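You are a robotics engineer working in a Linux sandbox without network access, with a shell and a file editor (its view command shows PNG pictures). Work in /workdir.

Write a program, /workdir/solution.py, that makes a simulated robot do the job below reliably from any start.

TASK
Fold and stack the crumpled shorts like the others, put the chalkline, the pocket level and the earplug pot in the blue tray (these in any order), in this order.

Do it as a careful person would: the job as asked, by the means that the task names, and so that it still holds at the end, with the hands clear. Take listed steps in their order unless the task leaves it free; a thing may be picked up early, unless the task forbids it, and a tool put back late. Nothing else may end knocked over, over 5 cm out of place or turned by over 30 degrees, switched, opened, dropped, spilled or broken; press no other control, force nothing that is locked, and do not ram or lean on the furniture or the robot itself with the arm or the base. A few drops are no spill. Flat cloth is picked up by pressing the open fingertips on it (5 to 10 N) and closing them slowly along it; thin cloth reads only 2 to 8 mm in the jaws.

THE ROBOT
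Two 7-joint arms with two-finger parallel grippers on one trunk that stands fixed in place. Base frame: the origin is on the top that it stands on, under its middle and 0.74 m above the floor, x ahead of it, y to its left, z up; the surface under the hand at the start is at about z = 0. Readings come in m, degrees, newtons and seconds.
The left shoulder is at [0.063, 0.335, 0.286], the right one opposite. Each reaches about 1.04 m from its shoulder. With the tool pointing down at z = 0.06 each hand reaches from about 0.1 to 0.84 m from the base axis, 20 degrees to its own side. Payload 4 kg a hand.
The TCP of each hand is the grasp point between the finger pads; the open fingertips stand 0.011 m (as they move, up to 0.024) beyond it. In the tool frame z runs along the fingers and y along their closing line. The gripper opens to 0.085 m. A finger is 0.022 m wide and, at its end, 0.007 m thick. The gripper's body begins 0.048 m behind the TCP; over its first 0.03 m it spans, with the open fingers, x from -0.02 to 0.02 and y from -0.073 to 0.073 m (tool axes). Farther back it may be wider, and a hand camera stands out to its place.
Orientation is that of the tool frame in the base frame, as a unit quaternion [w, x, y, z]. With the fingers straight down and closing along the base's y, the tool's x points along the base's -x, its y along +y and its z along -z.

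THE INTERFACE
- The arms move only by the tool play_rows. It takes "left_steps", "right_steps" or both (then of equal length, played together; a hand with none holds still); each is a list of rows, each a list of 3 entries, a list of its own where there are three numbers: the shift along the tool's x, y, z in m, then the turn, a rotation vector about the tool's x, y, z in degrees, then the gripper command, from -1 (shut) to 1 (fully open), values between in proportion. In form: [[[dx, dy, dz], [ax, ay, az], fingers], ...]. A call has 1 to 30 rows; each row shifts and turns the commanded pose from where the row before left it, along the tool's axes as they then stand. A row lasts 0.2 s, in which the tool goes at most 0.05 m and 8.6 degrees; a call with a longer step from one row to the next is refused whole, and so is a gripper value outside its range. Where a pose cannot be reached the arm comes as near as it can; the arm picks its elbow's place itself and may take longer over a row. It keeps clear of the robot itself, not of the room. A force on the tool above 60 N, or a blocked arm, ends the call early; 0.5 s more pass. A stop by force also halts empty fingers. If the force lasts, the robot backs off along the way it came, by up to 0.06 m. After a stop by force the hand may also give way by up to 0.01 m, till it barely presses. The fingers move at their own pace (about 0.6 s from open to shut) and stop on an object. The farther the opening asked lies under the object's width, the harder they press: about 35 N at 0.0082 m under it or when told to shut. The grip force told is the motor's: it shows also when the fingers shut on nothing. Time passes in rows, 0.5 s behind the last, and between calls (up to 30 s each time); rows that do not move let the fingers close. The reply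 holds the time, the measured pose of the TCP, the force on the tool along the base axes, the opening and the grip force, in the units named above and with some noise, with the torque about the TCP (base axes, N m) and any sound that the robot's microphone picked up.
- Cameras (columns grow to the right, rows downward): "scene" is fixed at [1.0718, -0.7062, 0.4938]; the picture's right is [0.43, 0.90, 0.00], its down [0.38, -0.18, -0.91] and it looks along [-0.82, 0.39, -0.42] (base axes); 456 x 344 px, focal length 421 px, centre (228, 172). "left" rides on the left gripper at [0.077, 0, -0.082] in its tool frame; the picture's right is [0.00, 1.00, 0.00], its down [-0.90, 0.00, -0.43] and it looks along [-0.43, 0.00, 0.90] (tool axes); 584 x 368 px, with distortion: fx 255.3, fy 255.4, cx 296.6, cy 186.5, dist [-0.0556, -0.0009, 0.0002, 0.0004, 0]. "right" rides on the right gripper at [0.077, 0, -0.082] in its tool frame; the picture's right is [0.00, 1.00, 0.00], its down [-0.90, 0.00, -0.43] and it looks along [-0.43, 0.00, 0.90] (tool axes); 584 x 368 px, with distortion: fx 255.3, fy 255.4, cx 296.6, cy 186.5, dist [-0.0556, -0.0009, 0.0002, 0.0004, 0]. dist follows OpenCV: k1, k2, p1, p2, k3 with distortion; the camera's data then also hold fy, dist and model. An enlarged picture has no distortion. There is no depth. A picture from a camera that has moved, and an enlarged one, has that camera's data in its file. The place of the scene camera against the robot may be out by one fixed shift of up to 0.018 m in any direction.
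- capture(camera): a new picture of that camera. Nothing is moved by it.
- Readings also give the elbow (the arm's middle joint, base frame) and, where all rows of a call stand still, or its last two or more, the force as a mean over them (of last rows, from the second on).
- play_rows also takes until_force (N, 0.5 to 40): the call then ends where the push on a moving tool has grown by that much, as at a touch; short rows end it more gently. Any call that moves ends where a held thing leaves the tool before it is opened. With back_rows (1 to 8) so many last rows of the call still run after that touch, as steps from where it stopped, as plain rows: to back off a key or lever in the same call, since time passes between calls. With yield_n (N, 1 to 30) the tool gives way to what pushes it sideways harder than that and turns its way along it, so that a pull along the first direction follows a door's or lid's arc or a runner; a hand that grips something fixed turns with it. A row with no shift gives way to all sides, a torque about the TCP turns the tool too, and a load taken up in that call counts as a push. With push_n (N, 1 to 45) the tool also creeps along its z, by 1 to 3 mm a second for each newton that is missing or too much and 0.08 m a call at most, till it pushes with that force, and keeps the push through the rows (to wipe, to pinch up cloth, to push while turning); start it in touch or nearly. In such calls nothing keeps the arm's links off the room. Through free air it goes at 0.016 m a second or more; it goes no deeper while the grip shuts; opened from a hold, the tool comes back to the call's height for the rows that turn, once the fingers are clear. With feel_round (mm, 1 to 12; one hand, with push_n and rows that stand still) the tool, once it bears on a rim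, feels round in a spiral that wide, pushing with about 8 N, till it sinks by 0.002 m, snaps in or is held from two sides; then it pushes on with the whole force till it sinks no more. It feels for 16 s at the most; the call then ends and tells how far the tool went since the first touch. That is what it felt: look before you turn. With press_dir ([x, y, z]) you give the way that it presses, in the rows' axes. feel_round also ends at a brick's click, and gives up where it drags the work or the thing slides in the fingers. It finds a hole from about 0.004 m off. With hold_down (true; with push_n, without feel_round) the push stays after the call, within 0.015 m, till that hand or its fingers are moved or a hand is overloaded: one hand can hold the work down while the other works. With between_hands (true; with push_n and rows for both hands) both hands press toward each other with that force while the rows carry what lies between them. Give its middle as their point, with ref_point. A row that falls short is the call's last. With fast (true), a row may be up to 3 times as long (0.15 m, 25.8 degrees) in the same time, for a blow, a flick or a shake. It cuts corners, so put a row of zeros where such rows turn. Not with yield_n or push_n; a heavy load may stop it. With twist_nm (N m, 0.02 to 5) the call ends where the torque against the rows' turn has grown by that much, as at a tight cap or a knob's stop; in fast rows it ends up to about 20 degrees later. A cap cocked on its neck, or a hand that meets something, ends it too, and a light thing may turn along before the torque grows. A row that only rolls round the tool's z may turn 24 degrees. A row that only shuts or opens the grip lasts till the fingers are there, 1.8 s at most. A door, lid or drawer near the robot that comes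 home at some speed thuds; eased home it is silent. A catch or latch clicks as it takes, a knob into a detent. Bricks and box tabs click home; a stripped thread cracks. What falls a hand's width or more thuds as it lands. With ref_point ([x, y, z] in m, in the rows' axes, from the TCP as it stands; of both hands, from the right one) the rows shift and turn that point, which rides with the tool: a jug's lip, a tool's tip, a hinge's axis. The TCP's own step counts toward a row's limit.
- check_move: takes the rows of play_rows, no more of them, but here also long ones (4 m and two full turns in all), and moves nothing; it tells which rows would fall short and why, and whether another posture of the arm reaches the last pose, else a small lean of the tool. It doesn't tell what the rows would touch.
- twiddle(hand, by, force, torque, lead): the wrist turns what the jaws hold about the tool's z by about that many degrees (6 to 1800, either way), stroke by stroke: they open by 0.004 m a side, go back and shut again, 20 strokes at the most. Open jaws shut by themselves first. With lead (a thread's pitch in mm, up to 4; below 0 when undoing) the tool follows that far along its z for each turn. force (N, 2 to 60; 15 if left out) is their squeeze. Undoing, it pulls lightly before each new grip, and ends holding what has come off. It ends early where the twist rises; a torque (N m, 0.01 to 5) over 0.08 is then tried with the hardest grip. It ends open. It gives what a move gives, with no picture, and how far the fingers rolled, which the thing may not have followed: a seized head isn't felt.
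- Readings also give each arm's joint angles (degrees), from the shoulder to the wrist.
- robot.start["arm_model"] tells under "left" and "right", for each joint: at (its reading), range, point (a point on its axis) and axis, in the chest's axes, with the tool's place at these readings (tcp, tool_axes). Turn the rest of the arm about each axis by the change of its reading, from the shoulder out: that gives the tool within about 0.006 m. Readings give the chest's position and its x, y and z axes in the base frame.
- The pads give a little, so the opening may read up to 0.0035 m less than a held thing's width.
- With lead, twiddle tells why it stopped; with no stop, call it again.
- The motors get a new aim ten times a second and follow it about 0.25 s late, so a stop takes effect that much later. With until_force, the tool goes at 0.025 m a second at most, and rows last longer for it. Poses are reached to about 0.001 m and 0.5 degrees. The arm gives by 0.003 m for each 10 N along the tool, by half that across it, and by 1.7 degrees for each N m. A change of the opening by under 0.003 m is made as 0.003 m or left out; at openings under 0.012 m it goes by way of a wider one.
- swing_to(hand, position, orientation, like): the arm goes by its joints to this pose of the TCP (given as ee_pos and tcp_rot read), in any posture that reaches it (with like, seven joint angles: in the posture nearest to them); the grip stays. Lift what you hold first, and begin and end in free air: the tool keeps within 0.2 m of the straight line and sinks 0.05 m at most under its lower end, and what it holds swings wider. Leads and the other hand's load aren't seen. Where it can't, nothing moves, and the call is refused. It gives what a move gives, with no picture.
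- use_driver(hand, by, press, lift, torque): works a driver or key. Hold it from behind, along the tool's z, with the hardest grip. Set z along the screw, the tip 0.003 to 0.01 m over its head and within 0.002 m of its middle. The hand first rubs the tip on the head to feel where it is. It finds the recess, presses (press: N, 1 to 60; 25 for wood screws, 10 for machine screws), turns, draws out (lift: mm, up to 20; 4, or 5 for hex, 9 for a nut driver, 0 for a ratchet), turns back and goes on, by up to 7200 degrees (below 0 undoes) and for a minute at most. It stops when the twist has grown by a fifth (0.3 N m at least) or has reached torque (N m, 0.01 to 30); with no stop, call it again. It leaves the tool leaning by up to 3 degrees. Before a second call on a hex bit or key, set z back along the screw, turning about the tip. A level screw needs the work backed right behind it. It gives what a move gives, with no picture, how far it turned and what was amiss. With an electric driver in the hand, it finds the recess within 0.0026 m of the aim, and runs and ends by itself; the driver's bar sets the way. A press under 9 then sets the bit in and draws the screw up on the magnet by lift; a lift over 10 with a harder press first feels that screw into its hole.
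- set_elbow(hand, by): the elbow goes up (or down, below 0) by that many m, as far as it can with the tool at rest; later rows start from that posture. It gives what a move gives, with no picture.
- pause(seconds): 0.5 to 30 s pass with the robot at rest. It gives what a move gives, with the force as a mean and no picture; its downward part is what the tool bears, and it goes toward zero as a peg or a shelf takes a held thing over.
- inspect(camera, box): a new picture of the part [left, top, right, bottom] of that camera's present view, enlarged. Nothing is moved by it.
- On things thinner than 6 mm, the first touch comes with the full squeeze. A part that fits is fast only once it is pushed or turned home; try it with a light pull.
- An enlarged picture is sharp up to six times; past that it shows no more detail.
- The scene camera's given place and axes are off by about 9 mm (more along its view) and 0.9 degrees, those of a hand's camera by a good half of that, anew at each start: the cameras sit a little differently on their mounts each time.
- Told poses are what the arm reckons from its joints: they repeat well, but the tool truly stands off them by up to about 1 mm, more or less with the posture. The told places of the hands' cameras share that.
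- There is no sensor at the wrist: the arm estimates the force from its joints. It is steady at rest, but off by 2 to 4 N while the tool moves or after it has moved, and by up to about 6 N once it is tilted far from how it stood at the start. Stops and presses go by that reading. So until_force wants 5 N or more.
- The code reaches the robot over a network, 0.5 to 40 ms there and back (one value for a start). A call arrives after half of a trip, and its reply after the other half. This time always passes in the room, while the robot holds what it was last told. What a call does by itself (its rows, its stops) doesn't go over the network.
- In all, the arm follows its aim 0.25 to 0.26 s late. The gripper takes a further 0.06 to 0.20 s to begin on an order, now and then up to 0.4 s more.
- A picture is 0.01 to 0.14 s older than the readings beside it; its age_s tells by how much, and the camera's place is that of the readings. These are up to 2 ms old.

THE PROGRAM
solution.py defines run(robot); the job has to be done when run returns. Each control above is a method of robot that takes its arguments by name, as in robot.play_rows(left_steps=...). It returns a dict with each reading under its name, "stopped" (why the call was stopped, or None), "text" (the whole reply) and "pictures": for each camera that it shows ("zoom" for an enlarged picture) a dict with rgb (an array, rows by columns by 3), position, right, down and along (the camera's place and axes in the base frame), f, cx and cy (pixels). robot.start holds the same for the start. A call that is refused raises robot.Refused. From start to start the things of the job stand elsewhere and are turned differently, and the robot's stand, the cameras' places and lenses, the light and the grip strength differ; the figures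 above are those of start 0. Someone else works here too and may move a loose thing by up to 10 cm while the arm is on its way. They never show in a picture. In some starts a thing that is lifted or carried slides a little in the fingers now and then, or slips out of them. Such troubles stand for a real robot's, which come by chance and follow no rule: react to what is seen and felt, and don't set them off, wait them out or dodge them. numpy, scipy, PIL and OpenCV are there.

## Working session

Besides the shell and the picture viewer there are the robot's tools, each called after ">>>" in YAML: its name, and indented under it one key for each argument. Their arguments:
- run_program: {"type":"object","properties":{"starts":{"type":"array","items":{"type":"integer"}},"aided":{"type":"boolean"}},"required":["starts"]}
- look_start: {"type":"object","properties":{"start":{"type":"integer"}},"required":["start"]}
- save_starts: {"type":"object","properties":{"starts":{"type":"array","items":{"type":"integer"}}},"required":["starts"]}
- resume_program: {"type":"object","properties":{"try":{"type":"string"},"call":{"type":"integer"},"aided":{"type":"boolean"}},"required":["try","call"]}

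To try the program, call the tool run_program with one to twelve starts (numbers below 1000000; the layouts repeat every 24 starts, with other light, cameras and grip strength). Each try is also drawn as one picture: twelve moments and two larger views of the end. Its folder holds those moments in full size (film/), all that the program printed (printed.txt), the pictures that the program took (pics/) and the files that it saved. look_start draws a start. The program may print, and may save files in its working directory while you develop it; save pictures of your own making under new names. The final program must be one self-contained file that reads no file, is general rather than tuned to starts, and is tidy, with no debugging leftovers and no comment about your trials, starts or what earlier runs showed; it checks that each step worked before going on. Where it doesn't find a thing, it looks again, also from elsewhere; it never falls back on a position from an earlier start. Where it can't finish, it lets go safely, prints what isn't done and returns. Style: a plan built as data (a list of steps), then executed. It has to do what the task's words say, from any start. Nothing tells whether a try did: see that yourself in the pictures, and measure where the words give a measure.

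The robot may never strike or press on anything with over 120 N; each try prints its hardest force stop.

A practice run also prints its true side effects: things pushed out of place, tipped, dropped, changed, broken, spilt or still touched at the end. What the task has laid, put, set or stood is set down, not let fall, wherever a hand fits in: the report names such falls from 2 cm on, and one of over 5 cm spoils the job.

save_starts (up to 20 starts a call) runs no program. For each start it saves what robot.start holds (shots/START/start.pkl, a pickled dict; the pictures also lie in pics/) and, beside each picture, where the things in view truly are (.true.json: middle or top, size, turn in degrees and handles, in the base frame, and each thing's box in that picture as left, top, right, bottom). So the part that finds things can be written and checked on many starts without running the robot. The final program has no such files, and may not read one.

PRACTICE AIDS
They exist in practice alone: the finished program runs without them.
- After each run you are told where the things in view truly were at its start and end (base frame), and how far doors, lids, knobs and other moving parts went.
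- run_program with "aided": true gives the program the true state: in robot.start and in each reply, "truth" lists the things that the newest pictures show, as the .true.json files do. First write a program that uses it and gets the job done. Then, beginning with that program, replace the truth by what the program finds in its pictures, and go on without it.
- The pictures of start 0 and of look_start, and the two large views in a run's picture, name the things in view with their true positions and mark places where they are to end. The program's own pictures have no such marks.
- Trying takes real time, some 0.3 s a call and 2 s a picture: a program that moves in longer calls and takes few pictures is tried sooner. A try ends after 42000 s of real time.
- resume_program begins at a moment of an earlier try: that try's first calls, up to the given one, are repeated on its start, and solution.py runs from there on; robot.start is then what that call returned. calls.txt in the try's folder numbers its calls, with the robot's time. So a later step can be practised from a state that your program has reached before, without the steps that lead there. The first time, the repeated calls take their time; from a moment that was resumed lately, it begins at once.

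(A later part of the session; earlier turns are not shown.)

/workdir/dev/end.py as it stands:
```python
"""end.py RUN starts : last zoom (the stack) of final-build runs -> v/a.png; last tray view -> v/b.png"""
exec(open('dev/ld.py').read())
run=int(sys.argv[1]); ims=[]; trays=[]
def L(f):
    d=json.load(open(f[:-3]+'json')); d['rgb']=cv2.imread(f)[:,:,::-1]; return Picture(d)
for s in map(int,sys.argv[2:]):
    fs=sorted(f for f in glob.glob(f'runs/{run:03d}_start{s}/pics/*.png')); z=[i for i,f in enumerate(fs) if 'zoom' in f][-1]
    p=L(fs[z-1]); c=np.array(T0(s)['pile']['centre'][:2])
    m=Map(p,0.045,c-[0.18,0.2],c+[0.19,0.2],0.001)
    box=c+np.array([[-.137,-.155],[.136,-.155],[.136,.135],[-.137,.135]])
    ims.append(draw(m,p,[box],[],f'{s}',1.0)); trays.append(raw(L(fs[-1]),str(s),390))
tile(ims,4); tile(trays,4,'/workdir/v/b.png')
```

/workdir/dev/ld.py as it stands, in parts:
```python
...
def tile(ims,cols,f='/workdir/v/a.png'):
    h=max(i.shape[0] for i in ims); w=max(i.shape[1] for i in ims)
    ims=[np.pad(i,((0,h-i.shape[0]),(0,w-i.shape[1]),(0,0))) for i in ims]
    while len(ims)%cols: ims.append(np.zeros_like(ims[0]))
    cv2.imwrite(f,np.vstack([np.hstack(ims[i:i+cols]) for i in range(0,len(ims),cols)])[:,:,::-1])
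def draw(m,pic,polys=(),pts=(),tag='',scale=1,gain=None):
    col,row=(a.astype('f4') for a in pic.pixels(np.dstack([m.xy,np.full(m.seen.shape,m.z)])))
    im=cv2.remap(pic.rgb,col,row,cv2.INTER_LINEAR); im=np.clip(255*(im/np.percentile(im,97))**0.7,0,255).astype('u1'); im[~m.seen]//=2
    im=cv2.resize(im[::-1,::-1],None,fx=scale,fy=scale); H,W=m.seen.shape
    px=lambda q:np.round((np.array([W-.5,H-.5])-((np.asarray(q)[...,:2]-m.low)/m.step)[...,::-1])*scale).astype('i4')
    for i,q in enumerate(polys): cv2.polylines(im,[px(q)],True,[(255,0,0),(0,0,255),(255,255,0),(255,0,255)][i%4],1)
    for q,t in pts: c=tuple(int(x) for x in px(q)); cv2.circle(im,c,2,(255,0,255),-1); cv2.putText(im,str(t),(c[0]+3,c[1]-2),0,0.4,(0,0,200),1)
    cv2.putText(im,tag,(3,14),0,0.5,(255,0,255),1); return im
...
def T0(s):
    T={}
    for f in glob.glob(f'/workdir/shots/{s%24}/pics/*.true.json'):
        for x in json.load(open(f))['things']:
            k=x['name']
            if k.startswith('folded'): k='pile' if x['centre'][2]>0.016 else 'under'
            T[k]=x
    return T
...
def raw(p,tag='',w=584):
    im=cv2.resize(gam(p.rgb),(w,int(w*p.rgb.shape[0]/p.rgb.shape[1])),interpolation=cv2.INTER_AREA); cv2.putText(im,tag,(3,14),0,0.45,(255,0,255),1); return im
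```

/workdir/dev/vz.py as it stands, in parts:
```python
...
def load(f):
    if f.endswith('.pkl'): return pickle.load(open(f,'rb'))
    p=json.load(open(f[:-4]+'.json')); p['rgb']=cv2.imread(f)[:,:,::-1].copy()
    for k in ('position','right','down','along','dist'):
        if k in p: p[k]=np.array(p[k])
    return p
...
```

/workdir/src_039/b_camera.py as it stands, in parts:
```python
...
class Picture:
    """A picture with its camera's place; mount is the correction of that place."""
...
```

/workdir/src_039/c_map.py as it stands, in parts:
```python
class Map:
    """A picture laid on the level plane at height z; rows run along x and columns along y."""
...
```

>>> run_program:
  starts: [91,96,97,98,99,100,101,102,103,104,105,106]
  aided: false

```text
start 91: the program ran to its end; ended at 417 s after 177 calls; force stops 0; side effects: none; picture: runs/039_start91/film.png
truly, at the start (base frame, m): green work shorts middle [0.508, -0.572, 0.033], its own corners (two of the hem, then the upper outer ends) [[0.558, -0.588, 0.001], [0.57, -0.47, 0.001], [0.465, -0.442, 0.003], [0.417, -0.585, 0.003]], the middle of its top edge [0.503, -0.493, 0.001], 18% lying open; chalkline middle [0.228, 0.105, 0.023], turned 8.0 degrees; blue tray top [0.268, 0.241, 0.013], turned 2.0 degrees; pocket level middle [0.153, 0.019, 0.017], turned 136.0 degrees; earplug pot middle [0.295, 0.016, 0.029], turned 2.0 degrees; folded green shorts middle [0.544, 0.194, 0.024], turned 91.0 degrees; folded green shorts middle [0.563, 0.208, 0.008], turned 89.0 degrees; pocket job board middle [0.271, 0.156, 0.005], turned 2.0 degrees
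truly, at the end (base frame, m): green work shorts middle [0.566, 0.163, 0.042], its own corners (two of the hem, then the upper outer ends) [[0.467, 0.313, 0.046], [0.485, 0.3, 0.033], [0.433, 0.208, 0.06], [0.421, 0.216, 0.049]], the middle of its top edge [0.429, 0.047, 0.043], 29% lying open; chalkline middle [0.311, 0.221, 0.027], turned 92.0 degrees; blue tray top [0.268, 0.241, 0.013], turned 2.0 degrees; pocket level middle [0.234, 0.273, 0.023], turned -179.0 degrees; earplug pot middle [0.237, 0.206, 0.033], turned 4.0 degrees; blue tray middle [0.268, 0.241, 0.029], turned 2.0 degrees

start 96: the program ran to its end; ended at 416 s after 178 calls; force stops 0; side effects: none; picture: runs/039_start96/film.png
truly, at the start (base frame, m): green work shorts middle [0.526, -0.709, 0.033], its own corners (two of the hem, then the upper outer ends) [[0.579, -0.704, 0.001], [0.544, -0.591, 0.001], [0.436, -0.606, 0.003], [0.447, -0.757, 0.003]], the middle of its top edge [0.49, -0.638, 0.001], 18% lying open; chalkline middle [0.224, -0.023, 0.023], turned -97.0 degrees; pocket level middle [0.129, -0.033, 0.019], turned 173.0 degrees; earplug pot middle [0.106, 0.038, 0.025], turned 72.0 degrees; folded green shorts middle [0.494, 0.144, 0.024], turned 91.0 degrees; folded green shorts middle [0.513, 0.158, 0.008], turned 89.0 degrees
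truly, at the end (base frame, m): green work shorts middle [0.506, 0.122, 0.043], its own corners (two of the hem, then the upper outer ends) [[0.432, 0.292, 0.044], [0.448, 0.265, 0.033], [0.367, 0.176, 0.059], [0.36, 0.163, 0.041]], the middle of its top edge [0.362, 0.003, 0.048], 30% lying open; chalkline middle [0.272, 0.173, 0.027], turned -90.0 degrees; blue tray top [0.23, 0.195, 0.013], turned 0.0 degrees; pocket level middle [0.196, 0.226, 0.023], turned -180.0 degrees; earplug pot middle [0.193, 0.17, 0.033], turned 131.0 degrees

start 97: the program ran to its end; ended at 414 s after 176 calls; force stops 0; side effects: none; picture: runs/039_start97/film.png
truly, at the start (base frame, m): green work shorts middle [0.576, -0.66, 0.033], its own corners (two of the hem, then the upper outer ends) [[0.624, -0.681, 0.001], [0.649, -0.566, 0.001], [0.548, -0.525, 0.003], [0.484, -0.663, 0.003]], the middle of its top edge [0.58, -0.58, 0.001], 18% lying open; chalkline middle [0.164, 0.099, 0.023], turned 167.0 degrees; blue tray top [0.269, 0.237, 0.013], turned 1.0 degrees; pocket level middle [0.277, 0.002, 0.019], turned 71.0 degrees; earplug pot middle [0.201, -0.002, 0.029], turned -107.0 degrees; folded green shorts middle [0.544, 0.194, 0.024], turned 91.0 degrees; folded green shorts middle [0.563, 0.208, 0.008], turned 89.0 degrees; pocket job board middle [0.27, 0.152, 0.005], turned 1.0 degrees
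truly, at the end (base frame, m): green work shorts middle [0.557, 0.166, 0.042], its own corners (two of the hem, then the upper outer ends) [[0.492, 0.338, 0.034], [0.504, 0.323, 0.033], [0.411, 0.206, 0.05], [0.405, 0.198, 0.037]], the middle of its top edge [0.412, 0.034, 0.047], 31% lying open; chalkline middle [0.312, 0.219, 0.027], turned 92.0 degrees; blue tray top [0.269, 0.237, 0.013], turned 1.0 degrees; pocket level middle [0.237, 0.202, 0.023], turned 1.0 degrees; earplug pot middle [0.24, 0.262, 0.033], turned -105.0 degrees; blue tray middle [0.269, 0.237, 0.029], turned 1.0 degrees

start 98: the program ran to its end; ended at 391 s after 174 calls; force stops 0; side effects: none; picture: runs/039_start98/film.png
truly, at the start (base frame, m): green work shorts middle [0.557, -0.561, 0.033], its own corners (two of the hem, then the upper outer ends) [[0.609, -0.552, 0.001], [0.564, -0.442, 0.001], [0.458, -0.466, 0.003], [0.482, -0.615, 0.003]], the middle of its top edge [0.515, -0.493, 0.001], 18% lying open; chalkline middle [0.211, 0.199, 0.023], turned 2.0 degrees; blue tray top [0.265, 0.331, 0.013], turned -4.0 degrees; pocket level middle [0.254, 0.082, 0.019], turned 32.0 degrees; earplug pot middle [0.163, 0.108, 0.029], turned 93.0 degrees; folded green shorts middle [0.544, 0.294, 0.024], turned 91.0 degrees; folded green shorts middle [0.563, 0.308, 0.008], turned 89.0 degrees; pocket job board middle [0.259, 0.246, 0.005], turned -4.0 degrees; blue tray middle [0.265, 0.331, 0.029], turned -4.0 degrees
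truly, at the end (base frame, m): green work shorts middle [0.564, 0.262, 0.042], its own corners (two of the hem, then the upper outer ends) [[0.484, 0.411, 0.034], [0.509, 0.388, 0.033], [0.419, 0.309, 0.053], [0.413, 0.323, 0.047]], the middle of its top edge [0.42, 0.149, 0.04], 30% lying open; chalkline middle [0.223, 0.327, 0.027], turned 86.0 degrees; blue tray top [0.265, 0.331, 0.013], turned -4.0 degrees; pocket level middle [0.302, 0.357, 0.023], turned -4.0 degrees; earplug pot middle [0.301, 0.294, 0.033], turned 88.0 degrees; blue tray middle [0.265, 0.331, 0.029], turned -4.0 degrees; folded green shorts middle [0.544, 0.294, 0.024], turned 91.0 degrees; folded green shorts middle [0.563, 0.308, 0.008], turned 89.0 degrees

start 99: the program ran to its end; ended at 400 s after 174 calls; force stops 0; side effects: none; picture: runs/039_start99/film.png
truly, at the start (base frame, m): green work shorts middle [0.568, -0.731, 0.033], its own corners (two of the hem, then the upper outer ends) [[0.62, -0.728, 0.001], [0.589, -0.613, 0.001], [0.481, -0.624, 0.003], [0.487, -0.776, 0.003]], the middle of its top edge [0.534, -0.658, 0.001], 18% lying open; chalkline middle [0.169, 0.01, 0.023], turned 25.0 degrees; blue tray top [0.272, 0.138, 0.013], turned -1.0 degrees; pocket level middle [0.216, -0.11, 0.019], turned 117.0 degrees; earplug pot middle [0.336, -0.033, 0.029], turned -1.0 degrees; folded green shorts middle [0.544, 0.1, 0.024], turned 90.0 degrees; folded green shorts middle [0.564, 0.113, 0.008], turned 87.0 degrees; pocket job board middle [0.27, 0.053, 0.005], turned -1.0 degrees; blue tray middle [0.272, 0.138, 0.029], turned -1.0 degrees
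truly, at the end (base frame, m): green work shorts middle [0.563, 0.075, 0.042], its own corners (two of the hem, then the upper outer ends) [[0.489, 0.245, 0.042], [0.503, 0.224, 0.033], [0.432, 0.117, 0.066], [0.413, 0.115, 0.048]], the middle of its top edge [0.422, -0.045, 0.038], 30% lying open; chalkline middle [0.23, 0.159, 0.027], turned 89.0 degrees; blue tray top [0.272, 0.138, 0.013], turned -1.0 degrees; pocket level middle [0.306, 0.106, 0.023], turned -180.0 degrees; earplug pot middle [0.306, 0.169, 0.033], turned -1.0 degrees

start 100: the program ran to its end; ended at 413 s after 176 calls; force stops 0; side effects: none; picture: runs/039_start100/film.png
truly, at the start (base frame, m): green work shorts middle [0.566, -0.799, 0.033], its own corners (two of the hem, then the upper outer ends) [[0.617, -0.787, 0.001], [0.568, -0.68, 0.001], [0.463, -0.709, 0.003], [0.494, -0.857, 0.003]], the middle of its top edge [0.521, -0.733, 0.001], 18% lying open; chalkline middle [0.232, -0.094, 0.023], turned 8.0 degrees; blue tray top [0.272, 0.042, 0.013], turned 2.0 degrees; pocket level middle [0.254, -0.212, 0.019], turned -82.0 degrees; earplug pot middle [0.318, -0.1, 0.029], turned 151.0 degrees; folded green shorts middle [0.544, -0.007, 0.024], turned 91.0 degrees; folded green shorts middle [0.563, 0.008, 0.008], turned 89.0 degrees; pocket job board middle [0.274, -0.043, 0.005], turned 2.0 degrees; blue tray middle [0.272, 0.042, 0.029], turned 2.0 degrees
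truly, at the end (base frame, m): green work shorts middle [0.559, -0.04, 0.042], its own corners (two of the hem, then the upper outer ends) [[0.471, 0.116, 0.037], [0.484, 0.075, 0.033], [0.429, 0.026, 0.056], [0.431, 0.028, 0.054]], the middle of its top edge [0.415, -0.144, 0.045], 30% lying open; chalkline middle [0.315, 0.02, 0.027], turned 92.0 degrees; blue tray top [0.272, 0.042, 0.013], turned 2.0 degrees; pocket level middle [0.237, 0.069, 0.023], turned 2.0 degrees; earplug pot middle [0.235, 0.004, 0.033], turned 153.0 degrees

start 101: the program ran to its end; ended at 377 s after 174 calls; force stops 0; side effects: none; picture: runs/039_start101/film.png
truly, at the start (base frame, m): green work shorts middle [0.576, -0.529, 0.033], its own corners (two of the hem, then the upper outer ends) [[0.629, -0.53, 0.001], [0.606, -0.414, 0.001], [0.497, -0.417, 0.003], [0.492, -0.568, 0.003]], the middle of its top edge [0.548, -0.454, 0.001], 18% lying open; chalkline middle [0.236, 0.243, 0.023], turned -22.0 degrees; blue tray top [0.269, 0.374, 0.013], turned -5.0 degrees; pocket level middle [0.177, 0.138, 0.019], turned -171.0 degrees; earplug pot middle [0.323, 0.199, 0.029], turned -5.0 degrees; folded green shorts middle [0.544, 0.294, 0.024], turned 91.0 degrees; folded green shorts middle [0.563, 0.308, 0.008], turned 89.0 degrees; pocket job board middle [0.262, 0.289, 0.005], turned -5.0 degrees; blue tray middle [0.269, 0.374, 0.029], turned -5.0 degrees
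truly, at the end (base frame, m): green work shorts middle [0.562, 0.264, 0.042], its own corners (two of the hem, then the upper outer ends) [[0.482, 0.437, 0.043], [0.496, 0.415, 0.033], [0.418, 0.297, 0.059], [0.414, 0.303, 0.043]], the middle of its top edge [0.43, 0.133, 0.042], 31% lying open; chalkline middle [0.229, 0.386, 0.027], turned -92.0 degrees; blue tray top [0.269, 0.374, 0.013], turned -5.0 degrees; pocket level middle [0.301, 0.338, 0.023], turned 176.0 degrees; earplug pot middle [0.311, 0.4, 0.033], turned 21.0 degrees; blue tray middle [0.269, 0.374, 0.029], turned -5.0 degrees; folded green shorts middle [0.544, 0.294, 0.024], turned 91.0 degrees; folded green shorts middle [0.563, 0.308, 0.008], turned 89.0 degrees; pocket job board middle [0.262, 0.289, 0.005], turned -5.0 degrees

start 102: the program ran to its end; ended at 378 s after 174 calls; force stops 0; side effects: none; picture: runs/039_start102/film.png
truly, at the start (base frame, m): green work shorts middle [0.561, -0.472, 0.033], its own corners (two of the hem, then the upper outer ends) [[0.613, -0.47, 0.001], [0.583, -0.355, 0.001], [0.474, -0.365, 0.003], [0.48, -0.517, 0.003]], the middle of its top edge [0.528, -0.4, 0.001], 18% lying open; chalkline middle [0.236, 0.21, 0.023], turned 6.0 degrees; blue tray top [0.28, 0.345, 0.013], turned 0.0 degrees; pocket level middle [0.179, 0.133, 0.019], turned -158.0 degrees; earplug pot middle [0.327, 0.192, 0.029], turned 77.0 degrees; folded green shorts middle [0.544, 0.294, 0.024], turned 91.0 degrees; folded green shorts middle [0.563, 0.308, 0.008], turned 89.0 degrees; pocket job board middle [0.28, 0.26, 0.005], turned 0.0 degrees; blue tray middle [0.28, 0.345, 0.029], turned 0.0 degrees
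truly, at the end (base frame, m): green work shorts middle [0.565, 0.261, 0.042], its own corners (two of the hem, then the upper outer ends) [[0.49, 0.419, 0.035], [0.505, 0.401, 0.033], [0.418, 0.304, 0.056], [0.411, 0.308, 0.046]], the middle of its top edge [0.417, 0.136, 0.047], 31% lying open; chalkline middle [0.239, 0.323, 0.027], turned 90.0 degrees; blue tray top [0.28, 0.345, 0.013], turned 0.0 degrees; pocket level middle [0.331, 0.332, 0.023], turned -90.0 degrees; earplug pot middle [0.286, 0.365, 0.033], turned 79.0 degrees; blue tray middle [0.28, 0.345, 0.029], turned 0.0 degrees; folded green shorts middle [0.544, 0.294, 0.024], turned 91.0 degrees; folded green shorts middle [0.563, 0.308, 0.008], turned 89.0 degrees; pocket job board middle [0.28, 0.26, 0.005], turned 0.0 degrees

start 103: the program ran to its end; ended at 1318 s after 574 calls; force stops 0; side effects: none; picture: runs/039_start103/film.png
truly, at the start (base frame, m): green work shorts middle [0.499, -0.502, 0.033], its own corners (two of the hem, then the upper outer ends) [[0.549, -0.519, 0.001], [0.563, -0.402, 0.001], [0.459, -0.371, 0.003], [0.407, -0.514, 0.003]], the middle of its top edge [0.495, -0.422, 0.001], 18% lying open; chalkline middle [0.193, 0.239, 0.023], turned -97.0 degrees; blue tray top [0.26, 0.388, 0.013], turned -3.0 degrees; pocket level middle [0.218, 0.136, 0.019], turned -141.0 degrees; earplug pot middle [0.32, 0.215, 0.029], turned -3.0 degrees; folded green shorts middle [0.548, 0.335, 0.024], turned 91.0 degrees; folded green shorts middle [0.567, 0.35, 0.008], turned 88.0 degrees; pocket job board middle [0.256, 0.303, 0.005], turned -3.0 degrees; blue tray middle [0.26, 0.388, 0.029], turned -3.0 degrees
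truly, at the end (base frame, m): green work shorts middle [0.562, 0.304, 0.045], its own corners (two of the hem, then the upper outer ends) [[0.486, 0.471, 0.052], [0.499, 0.453, 0.034], [0.434, 0.329, 0.043], [0.401, 0.336, 0.041]], the middle of its top edge [0.436, 0.183, 0.038], 29% lying open; chalkline middle [0.213, 0.377, 0.027], turned -88.0 degrees; blue tray top [0.26, 0.388, 0.013], turned -3.0 degrees; pocket level middle [0.304, 0.369, 0.023], turned -92.0 degrees; earplug pot middle [0.267, 0.429, 0.033], turned -5.0 degrees; blue tray middle [0.26, 0.388, 0.029], turned -3.0 degrees; folded green shorts middle [0.548, 0.335, 0.024], turned 91.0 degrees; folded green shorts middle [0.567, 0.35, 0.008], turned 88.0 degrees; pocket job board middle [0.256, 0.303, 0.005], turned -3.0 degrees

start 104: the program ran to its end; ended at 432 s after 191 calls; force stops 0; side effects: none; picture: runs/039_start104/film.png
truly, at the start (base frame, m): green work shorts middle [0.561, -0.752, 0.033], its own corners (two of the hem, then the upper outer ends) [[0.61, -0.773, 0.001], [0.633, -0.656, 0.001], [0.531, -0.618, 0.003], [0.469, -0.757, 0.003]], the middle of its top edge [0.564, -0.672, 0.001], 18% lying open; chalkline middle [0.184, -0.009, 0.023], turned -29.0 degrees; pocket level middle [0.289, -0.098, 0.019], turned 137.0 degrees; earplug pot middle [0.32, -0.011, 0.029], turned 10.0 degrees; folded green shorts middle [0.54, 0.101, 0.024], turned 90.0 degrees; folded green shorts middle [0.559, 0.115, 0.008], turned 88.0 degrees; pocket job board middle [0.239, 0.061, 0.005], turned 10.0 degrees
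truly, at the end (base frame, m): green work shorts middle [0.549, 0.078, 0.042], its own corners (two of the hem, then the upper outer ends) [[0.482, 0.235, 0.035], [0.499, 0.231, 0.033], [0.404, 0.123, 0.066], [0.4, 0.124, 0.037]], the middle of its top edge [0.4, -0.044, 0.047], 30% lying open; chalkline middle [0.268, 0.128, 0.027], turned -80.0 degrees; blue tray top [0.224, 0.145, 0.013], turned 10.0 degrees; pocket level middle [0.182, 0.169, 0.023], turned -170.0 degrees; earplug pot middle [0.189, 0.105, 0.033], turned 22.0 degrees

start 105: the program ran to its end; ended at 424 s after 195 calls; force stops 0; side effects: none; picture: runs/039_start105/film.png
truly, at the start (base frame, m): green work shorts middle [0.496, -0.781, 0.033], its own corners (two of the hem, then the upper outer ends) [[0.547, -0.795, 0.001], [0.555, -0.677, 0.001], [0.45, -0.651, 0.003], [0.405, -0.796, 0.003]], the middle of its top edge [0.489, -0.701, 0.001], 18% lying open; chalkline middle [0.199, -0.014, 0.023], turned 14.0 degrees; pocket level middle [0.196, -0.097, 0.019], turned 18.0 degrees; earplug pot middle [0.315, -0.033, 0.029], turned 8.0 degrees; folded green shorts middle [0.544, 0.093, 0.024], turned 91.0 degrees; folded green shorts middle [0.563, 0.108, 0.008], turned 89.0 degrees; pocket job board middle [0.236, 0.042, 0.005], turned 8.0 degrees; blue tray middle [0.225, 0.126, 0.029], turned 8.0 degrees
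truly, at the end (base frame, m): green work shorts middle [0.557, 0.063, 0.043], its own corners (two of the hem, then the upper outer ends) [[0.479, 0.237, 0.035], [0.503, 0.202, 0.033], [0.421, 0.103, 0.067], [0.404, 0.104, 0.049]], the middle of its top edge [0.426, -0.066, 0.041], 30% lying open; chalkline middle [0.27, 0.11, 0.027], turned 98.0 degrees; blue tray top [0.225, 0.126, 0.013], turned 8.0 degrees; pocket level middle [0.194, 0.087, 0.023], turned 8.0 degrees; earplug pot middle [0.194, 0.147, 0.033], turned 16.0 degrees

start 106: the program ran to its end; ended at 437 s after 197 calls; force stops 0; side effects: none; picture: runs/039_start106/film.png
truly, at the start (base frame, m): green work shorts middle [0.491, -0.586, 0.033], its own corners (two of the hem, then the upper outer ends) [[0.543, -0.598, 0.001], [0.543, -0.479, 0.001], [0.436, -0.461, 0.003], [0.402, -0.608, 0.003]], the middle of its top edge [0.478, -0.508, 0.001], 18% lying open; chalkline middle [0.219, 0.193, 0.023], turned 9.0 degrees; blue tray top [0.256, 0.33, 0.013], turned 3.0 degrees; pocket level middle [0.214, 0.086, 0.019], turned 64.0 degrees; earplug pot middle [0.333, 0.163, 0.029], turned 3.0 degrees; pocket job board middle [0.26, 0.245, 0.005], turned 3.0 degrees; folded green shorts middle [0.542, 0.288, 0.024], turned 91.0 degrees; blue tray middle [0.256, 0.33, 0.029], turned 3.0 degrees; folded green shorts middle [0.561, 0.303, 0.008], turned 88.0 degrees
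truly, at the end (base frame, m): green work shorts middle [0.558, 0.258, 0.042], its own corners (two of the hem, then the upper outer ends) [[0.469, 0.424, 0.035], [0.497, 0.403, 0.033], [0.42, 0.291, 0.055], [0.407, 0.292, 0.048]], the middle of its top edge [0.425, 0.127, 0.049], 30% lying open; chalkline middle [0.299, 0.312, 0.027], turned 94.0 degrees; blue tray top [0.256, 0.33, 0.013], turned 3.0 degrees; pocket level middle [0.206, 0.309, 0.023], turned 93.0 degrees; earplug pot middle [0.255, 0.369, 0.033], turned 10.0 degrees; blue tray middle [0.256, 0.33, 0.029], turned 3.0 degrees; folded green shorts middle [0.542, 0.288, 0.024], turned 91.0 degrees; folded green shorts middle [0.561, 0.303, 0.008], turned 88.0 degrees
```

```bash
cd /workdir && cmp solution.py final_039.py && echo "solution = final_039"; cat runs/039_start*/printed.txt | head; python3 dev/neat.py 039 91 $(seq 96 106); python3 dev/end.py 039 91 $(seq 96 106)
```

```text
solution = final_039
start  waist  fold  centre  open | d_length d_width | out of hull | seam
  91     -6      8      3     -7 |      2     -4 |     12 | 0.14
  96      2      0      0      4 |      3      5 |     12 | 0.15
  97      8      0      3      7 |      8     10 |      7 | 0.13
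  98      3      7      4     -7 |     10     -3 |     11 | 0.16
  99     -0      5     -1      2 |      5      1 |      9 | 0.14
 100     -2      2     11     -7 |      0      4 |     12 | 0.13
 101     -3      3      5      0 |      0      5 |      9 | 0.12
 102      4      9      5     -7 |     13     -2 |     17 | 0.15
 103      9      7      8     -7 |     16      1 |      9 | 0.11
 104      9     -4     -0      0 |      5      0 |      5 | 0.13
 105      4      3      6     -6 |      7     -0 |     11 | 0.13
 106     -0      3      7     -8 |      2     -2 |     11 | 0.15
```

View /workdir/v/a.png

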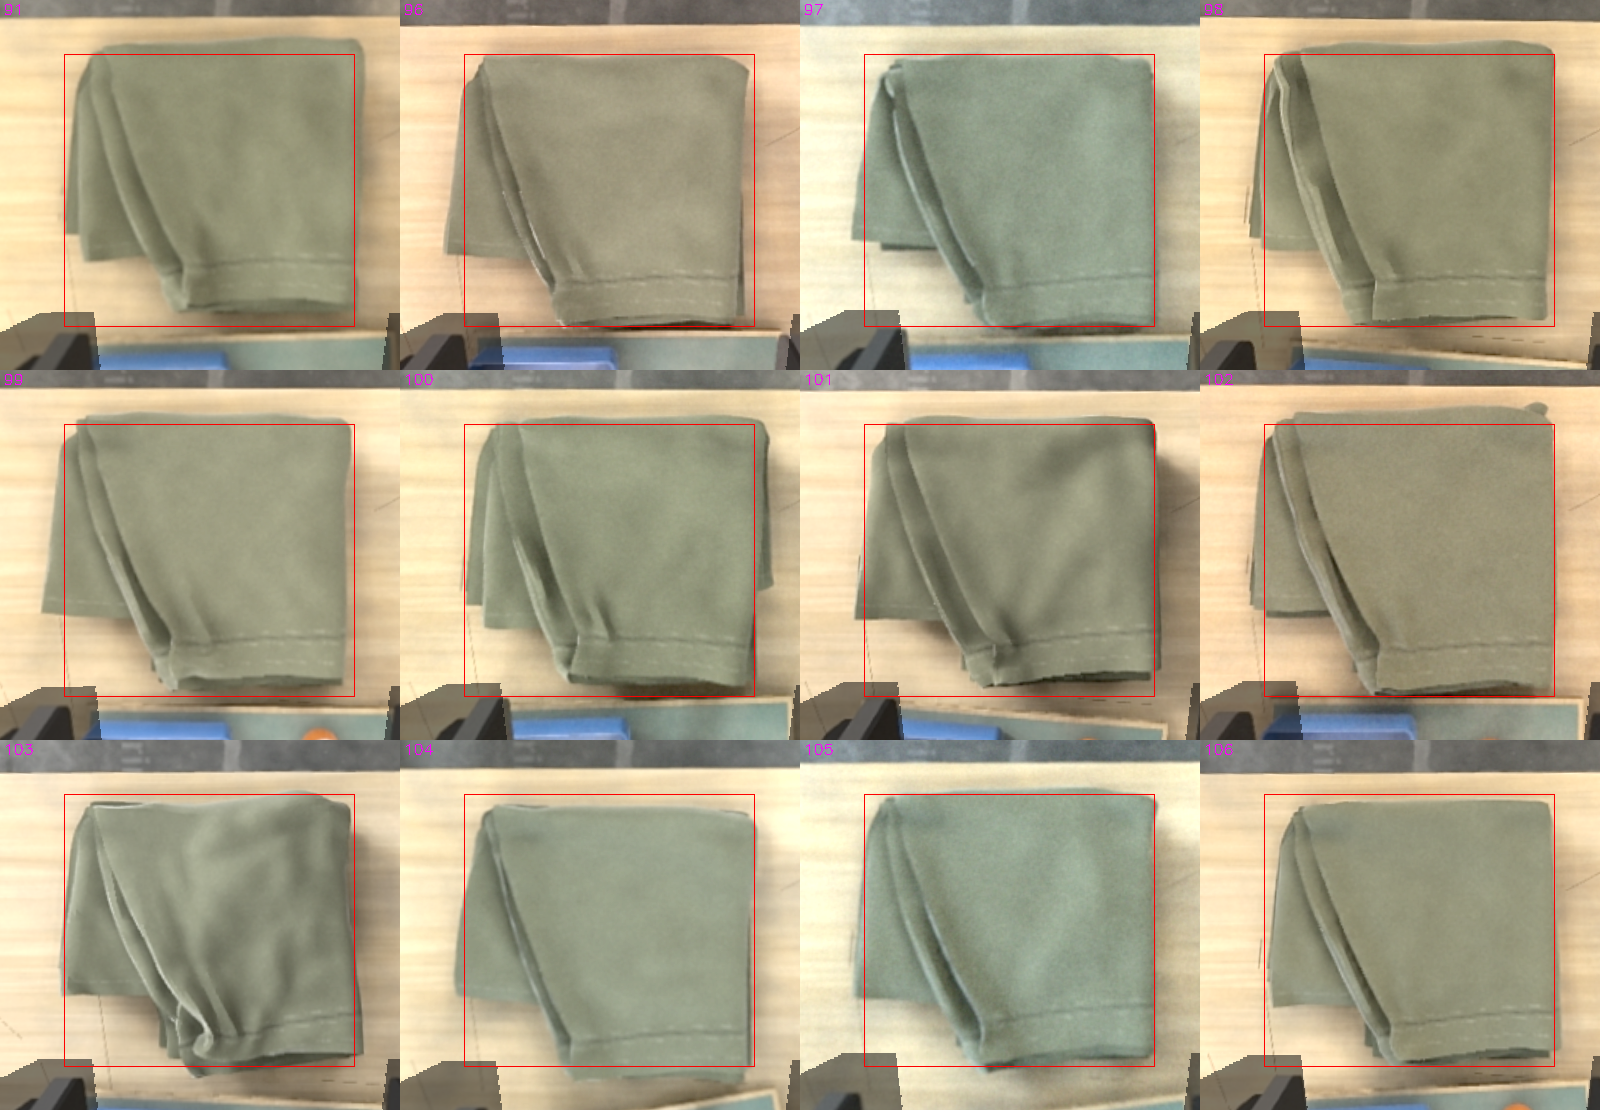

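```bash
cd /workdir && cat > dev/story.py <<'E'
"""story.py RUN START first n : overhead views of the folding -> v/a.png"""
exec(open('dev/ld.py').read())
run,s,first,n=map(int,sys.argv[1:5])
def L(f,m=np.zeros(6)):
    d=json.load(open(f[:-3]+'json')); d['rgb']=np.ascontiguousarray(cv2.imread(f)[:,:,::-1]); return Picture(d,m)
fs=sorted(glob.glob(f'runs/{run:03d}_start{s}/pics/*.png'))[3:]
z=[i for i,f in enumerate(fs) if 'zoom' in f][-1]; c=np.array(T0(s)['pile']['centre'][:2]); ims=[]
for f in fs[12:z]:
    if 'zoom' in f: continue
    p=L(f)
    if p.eye[2]<0.4: continue
    ims.append(draw(Map(p,0.01,c+[-0.42,-0.85],c+[0.24,0.2],0.0033),p,[],[],os.path.basename(f)[:-4],1))
print(len(ims)); tile(ims[first:first+n],5)
E
python3 dev/story.py 039 103 0 25; python3 - <<'E'
for s in (104,105,106):
    L=[l.split() for l in open(f'/workdir/runs/039_start{s}/calls.txt')]
    t=[float(l[1]) for l in L]; n=[l[3] for l in L]
    z=max(i for i,x in enumerate(n) if x=='inspect'); out=[]
    for i in range(z,len(L)-8):
        if n[i]=='capture' and n[i-1]=='play_rows' and n[i+1]=='play_rows':
            j=i+1; ds=[]
            while j<len(L) and n[j]=='play_rows': ds.append(t[j]-t[j-1]); j+=1
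            out.append(f'@{i+1} {len(ds)}:'+','.join(f'{x:.1f}' for x in ds[3:9]))
    print(s,'stack checked at call',z+1,' | '.join(out))
E
```

```text
37
104 stack checked at call 99 @108 8:0.6,1.3,1.6,1.1,0.9 | @123 14:0.7,1.6,0.9,1.5,2.0,1.0 | @147 14:0.7,1.3,0.9,1.7,2.5,0.9 | @172 13:0.8,1.5,1.5,1.9,0.9,3.7
105 stack checked at call 99 @108 12:0.7,1.1,0.9,0.9,0.9,1.3 | @127 14:0.7,1.3,1.4,1.6,2.7,0.9 | @152 14:0.7,1.3,0.9,1.5,2.0,1.1 | @176 13:0.7,1.5,1.6,2.1,0.9,3.6
106 stack checked at call 99 @107 14:0.7,1.1,0.9,1.5,2.9,0.9 | @132 14:0.7,1.3,0.9,1.5,2.3,0.9 | @157 12:0.7,1.3,1.4,0.9,0.9,1.5 | @178 13:0.7,1.1,1.5,1.6,1.1,3.4
```

View /workdir/v/a.png

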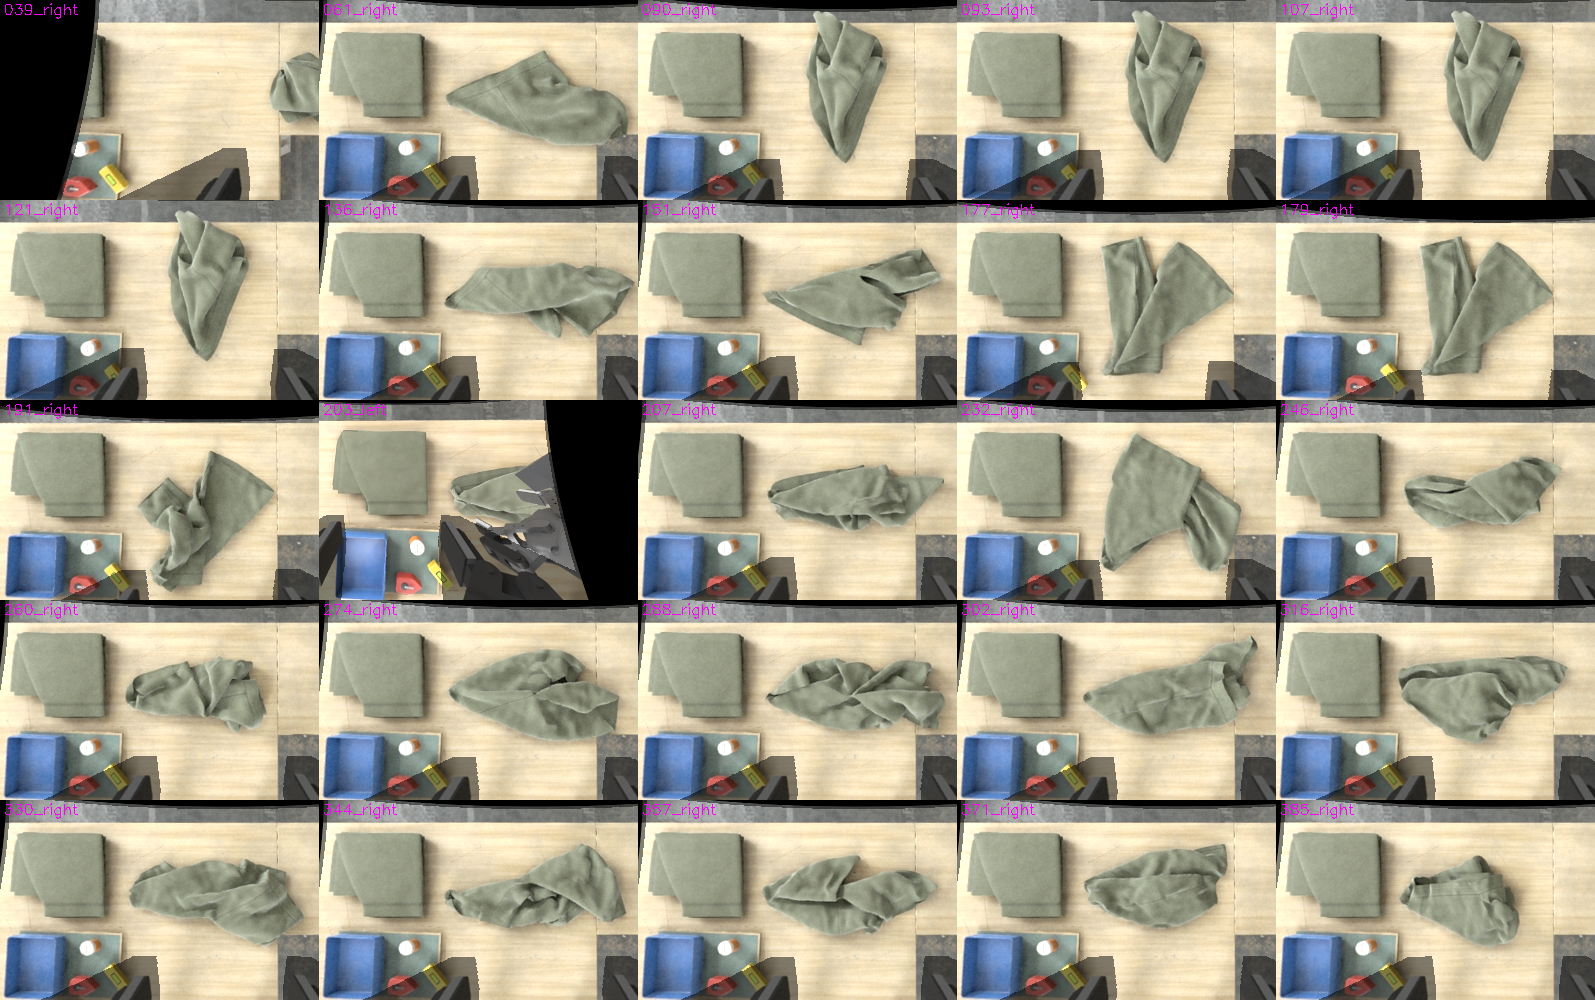

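```bash
cd /workdir && sed -n 48,72p runs/039_start103/calls.txt | tr '\n' ';'; echo; sed -n 48,66p runs/039_start102/calls.txt | tr '\n' ';'; echo; python3 - <<'E'
exec(open('dev/ld.py').read())
def L(f):
    d=json.load(open(f[:-3]+'json')); d['rgb']=cv2.imread(f)[:,:,::-1]; return Picture(d)
ims=[]
for s,k in ((104,0),(105,0),(106,2)):
    fs=sorted(glob.glob(f'runs/039_start{s}/pics/*.png')); z=[i for i,f in enumerate(fs) if 'zoom' in f][-1]
    near=[i for i in range(z+1,len(fs)) if L(fs[i]).eye[2]<0.27]; i=near[k]
    for j in (i-1,i,i+1,near[k+1]): ims.append(raw(L(fs[j]),f'{s} {os.path.basename(fs[j])}',360))
fs=sorted(glob.glob('runs/039_start103/pics/*.png'))
for f in [f for f in fs if 61<int(os.path.basename(f)[:3])<91]: ims.append(raw(L(f),'103 '+os.path.basename(f),360))
tile(ims[:16],4)
E
```

```text
48 123.8 s swing_to;49 127.3 s swing_to;50 135.4 s swing_to;51 135.4 s capture;52 135.5 s capture;53 136.8 s play_rows;54 137.8 s play_rows;55 144.3 s play_rows;56 148.2 s play_rows;57 150.1 s play_rows;58 155.3 s play_rows;59 157.6 s play_rows;60 159.1 s play_rows;61 160.6 s play_rows;62 161.6 s play_rows;63 163.8 s play_rows;64 165.3 s play_rows;65 166.7 s play_rows;66 167.6 s play_rows;67 172.4 s swing_to;68 176.0 s swing_to;69 176.0 s capture;70 176.1 s inspect;71 177.4 s swing_to;72 177.4 s capture;
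48 117.8 s swing_to;49 121.6 s swing_to;50 129.2 s swing_to;51 129.2 s capture;52 129.3 s capture;53 131.1 s play_rows;54 132.0 s play_rows;55 134.5 s play_rows;56 137.7 s play_rows;57 139.5 s play_rows;58 145.5 s play_rows;59 147.4 s play_rows;60 148.9 s play_rows;61 150.2 s play_rows;62 154.4 s swing_to;63 157.3 s play_rows;64 158.8 s play_rows;65 159.9 s play_rows;66 161.4 s play_rows;
```

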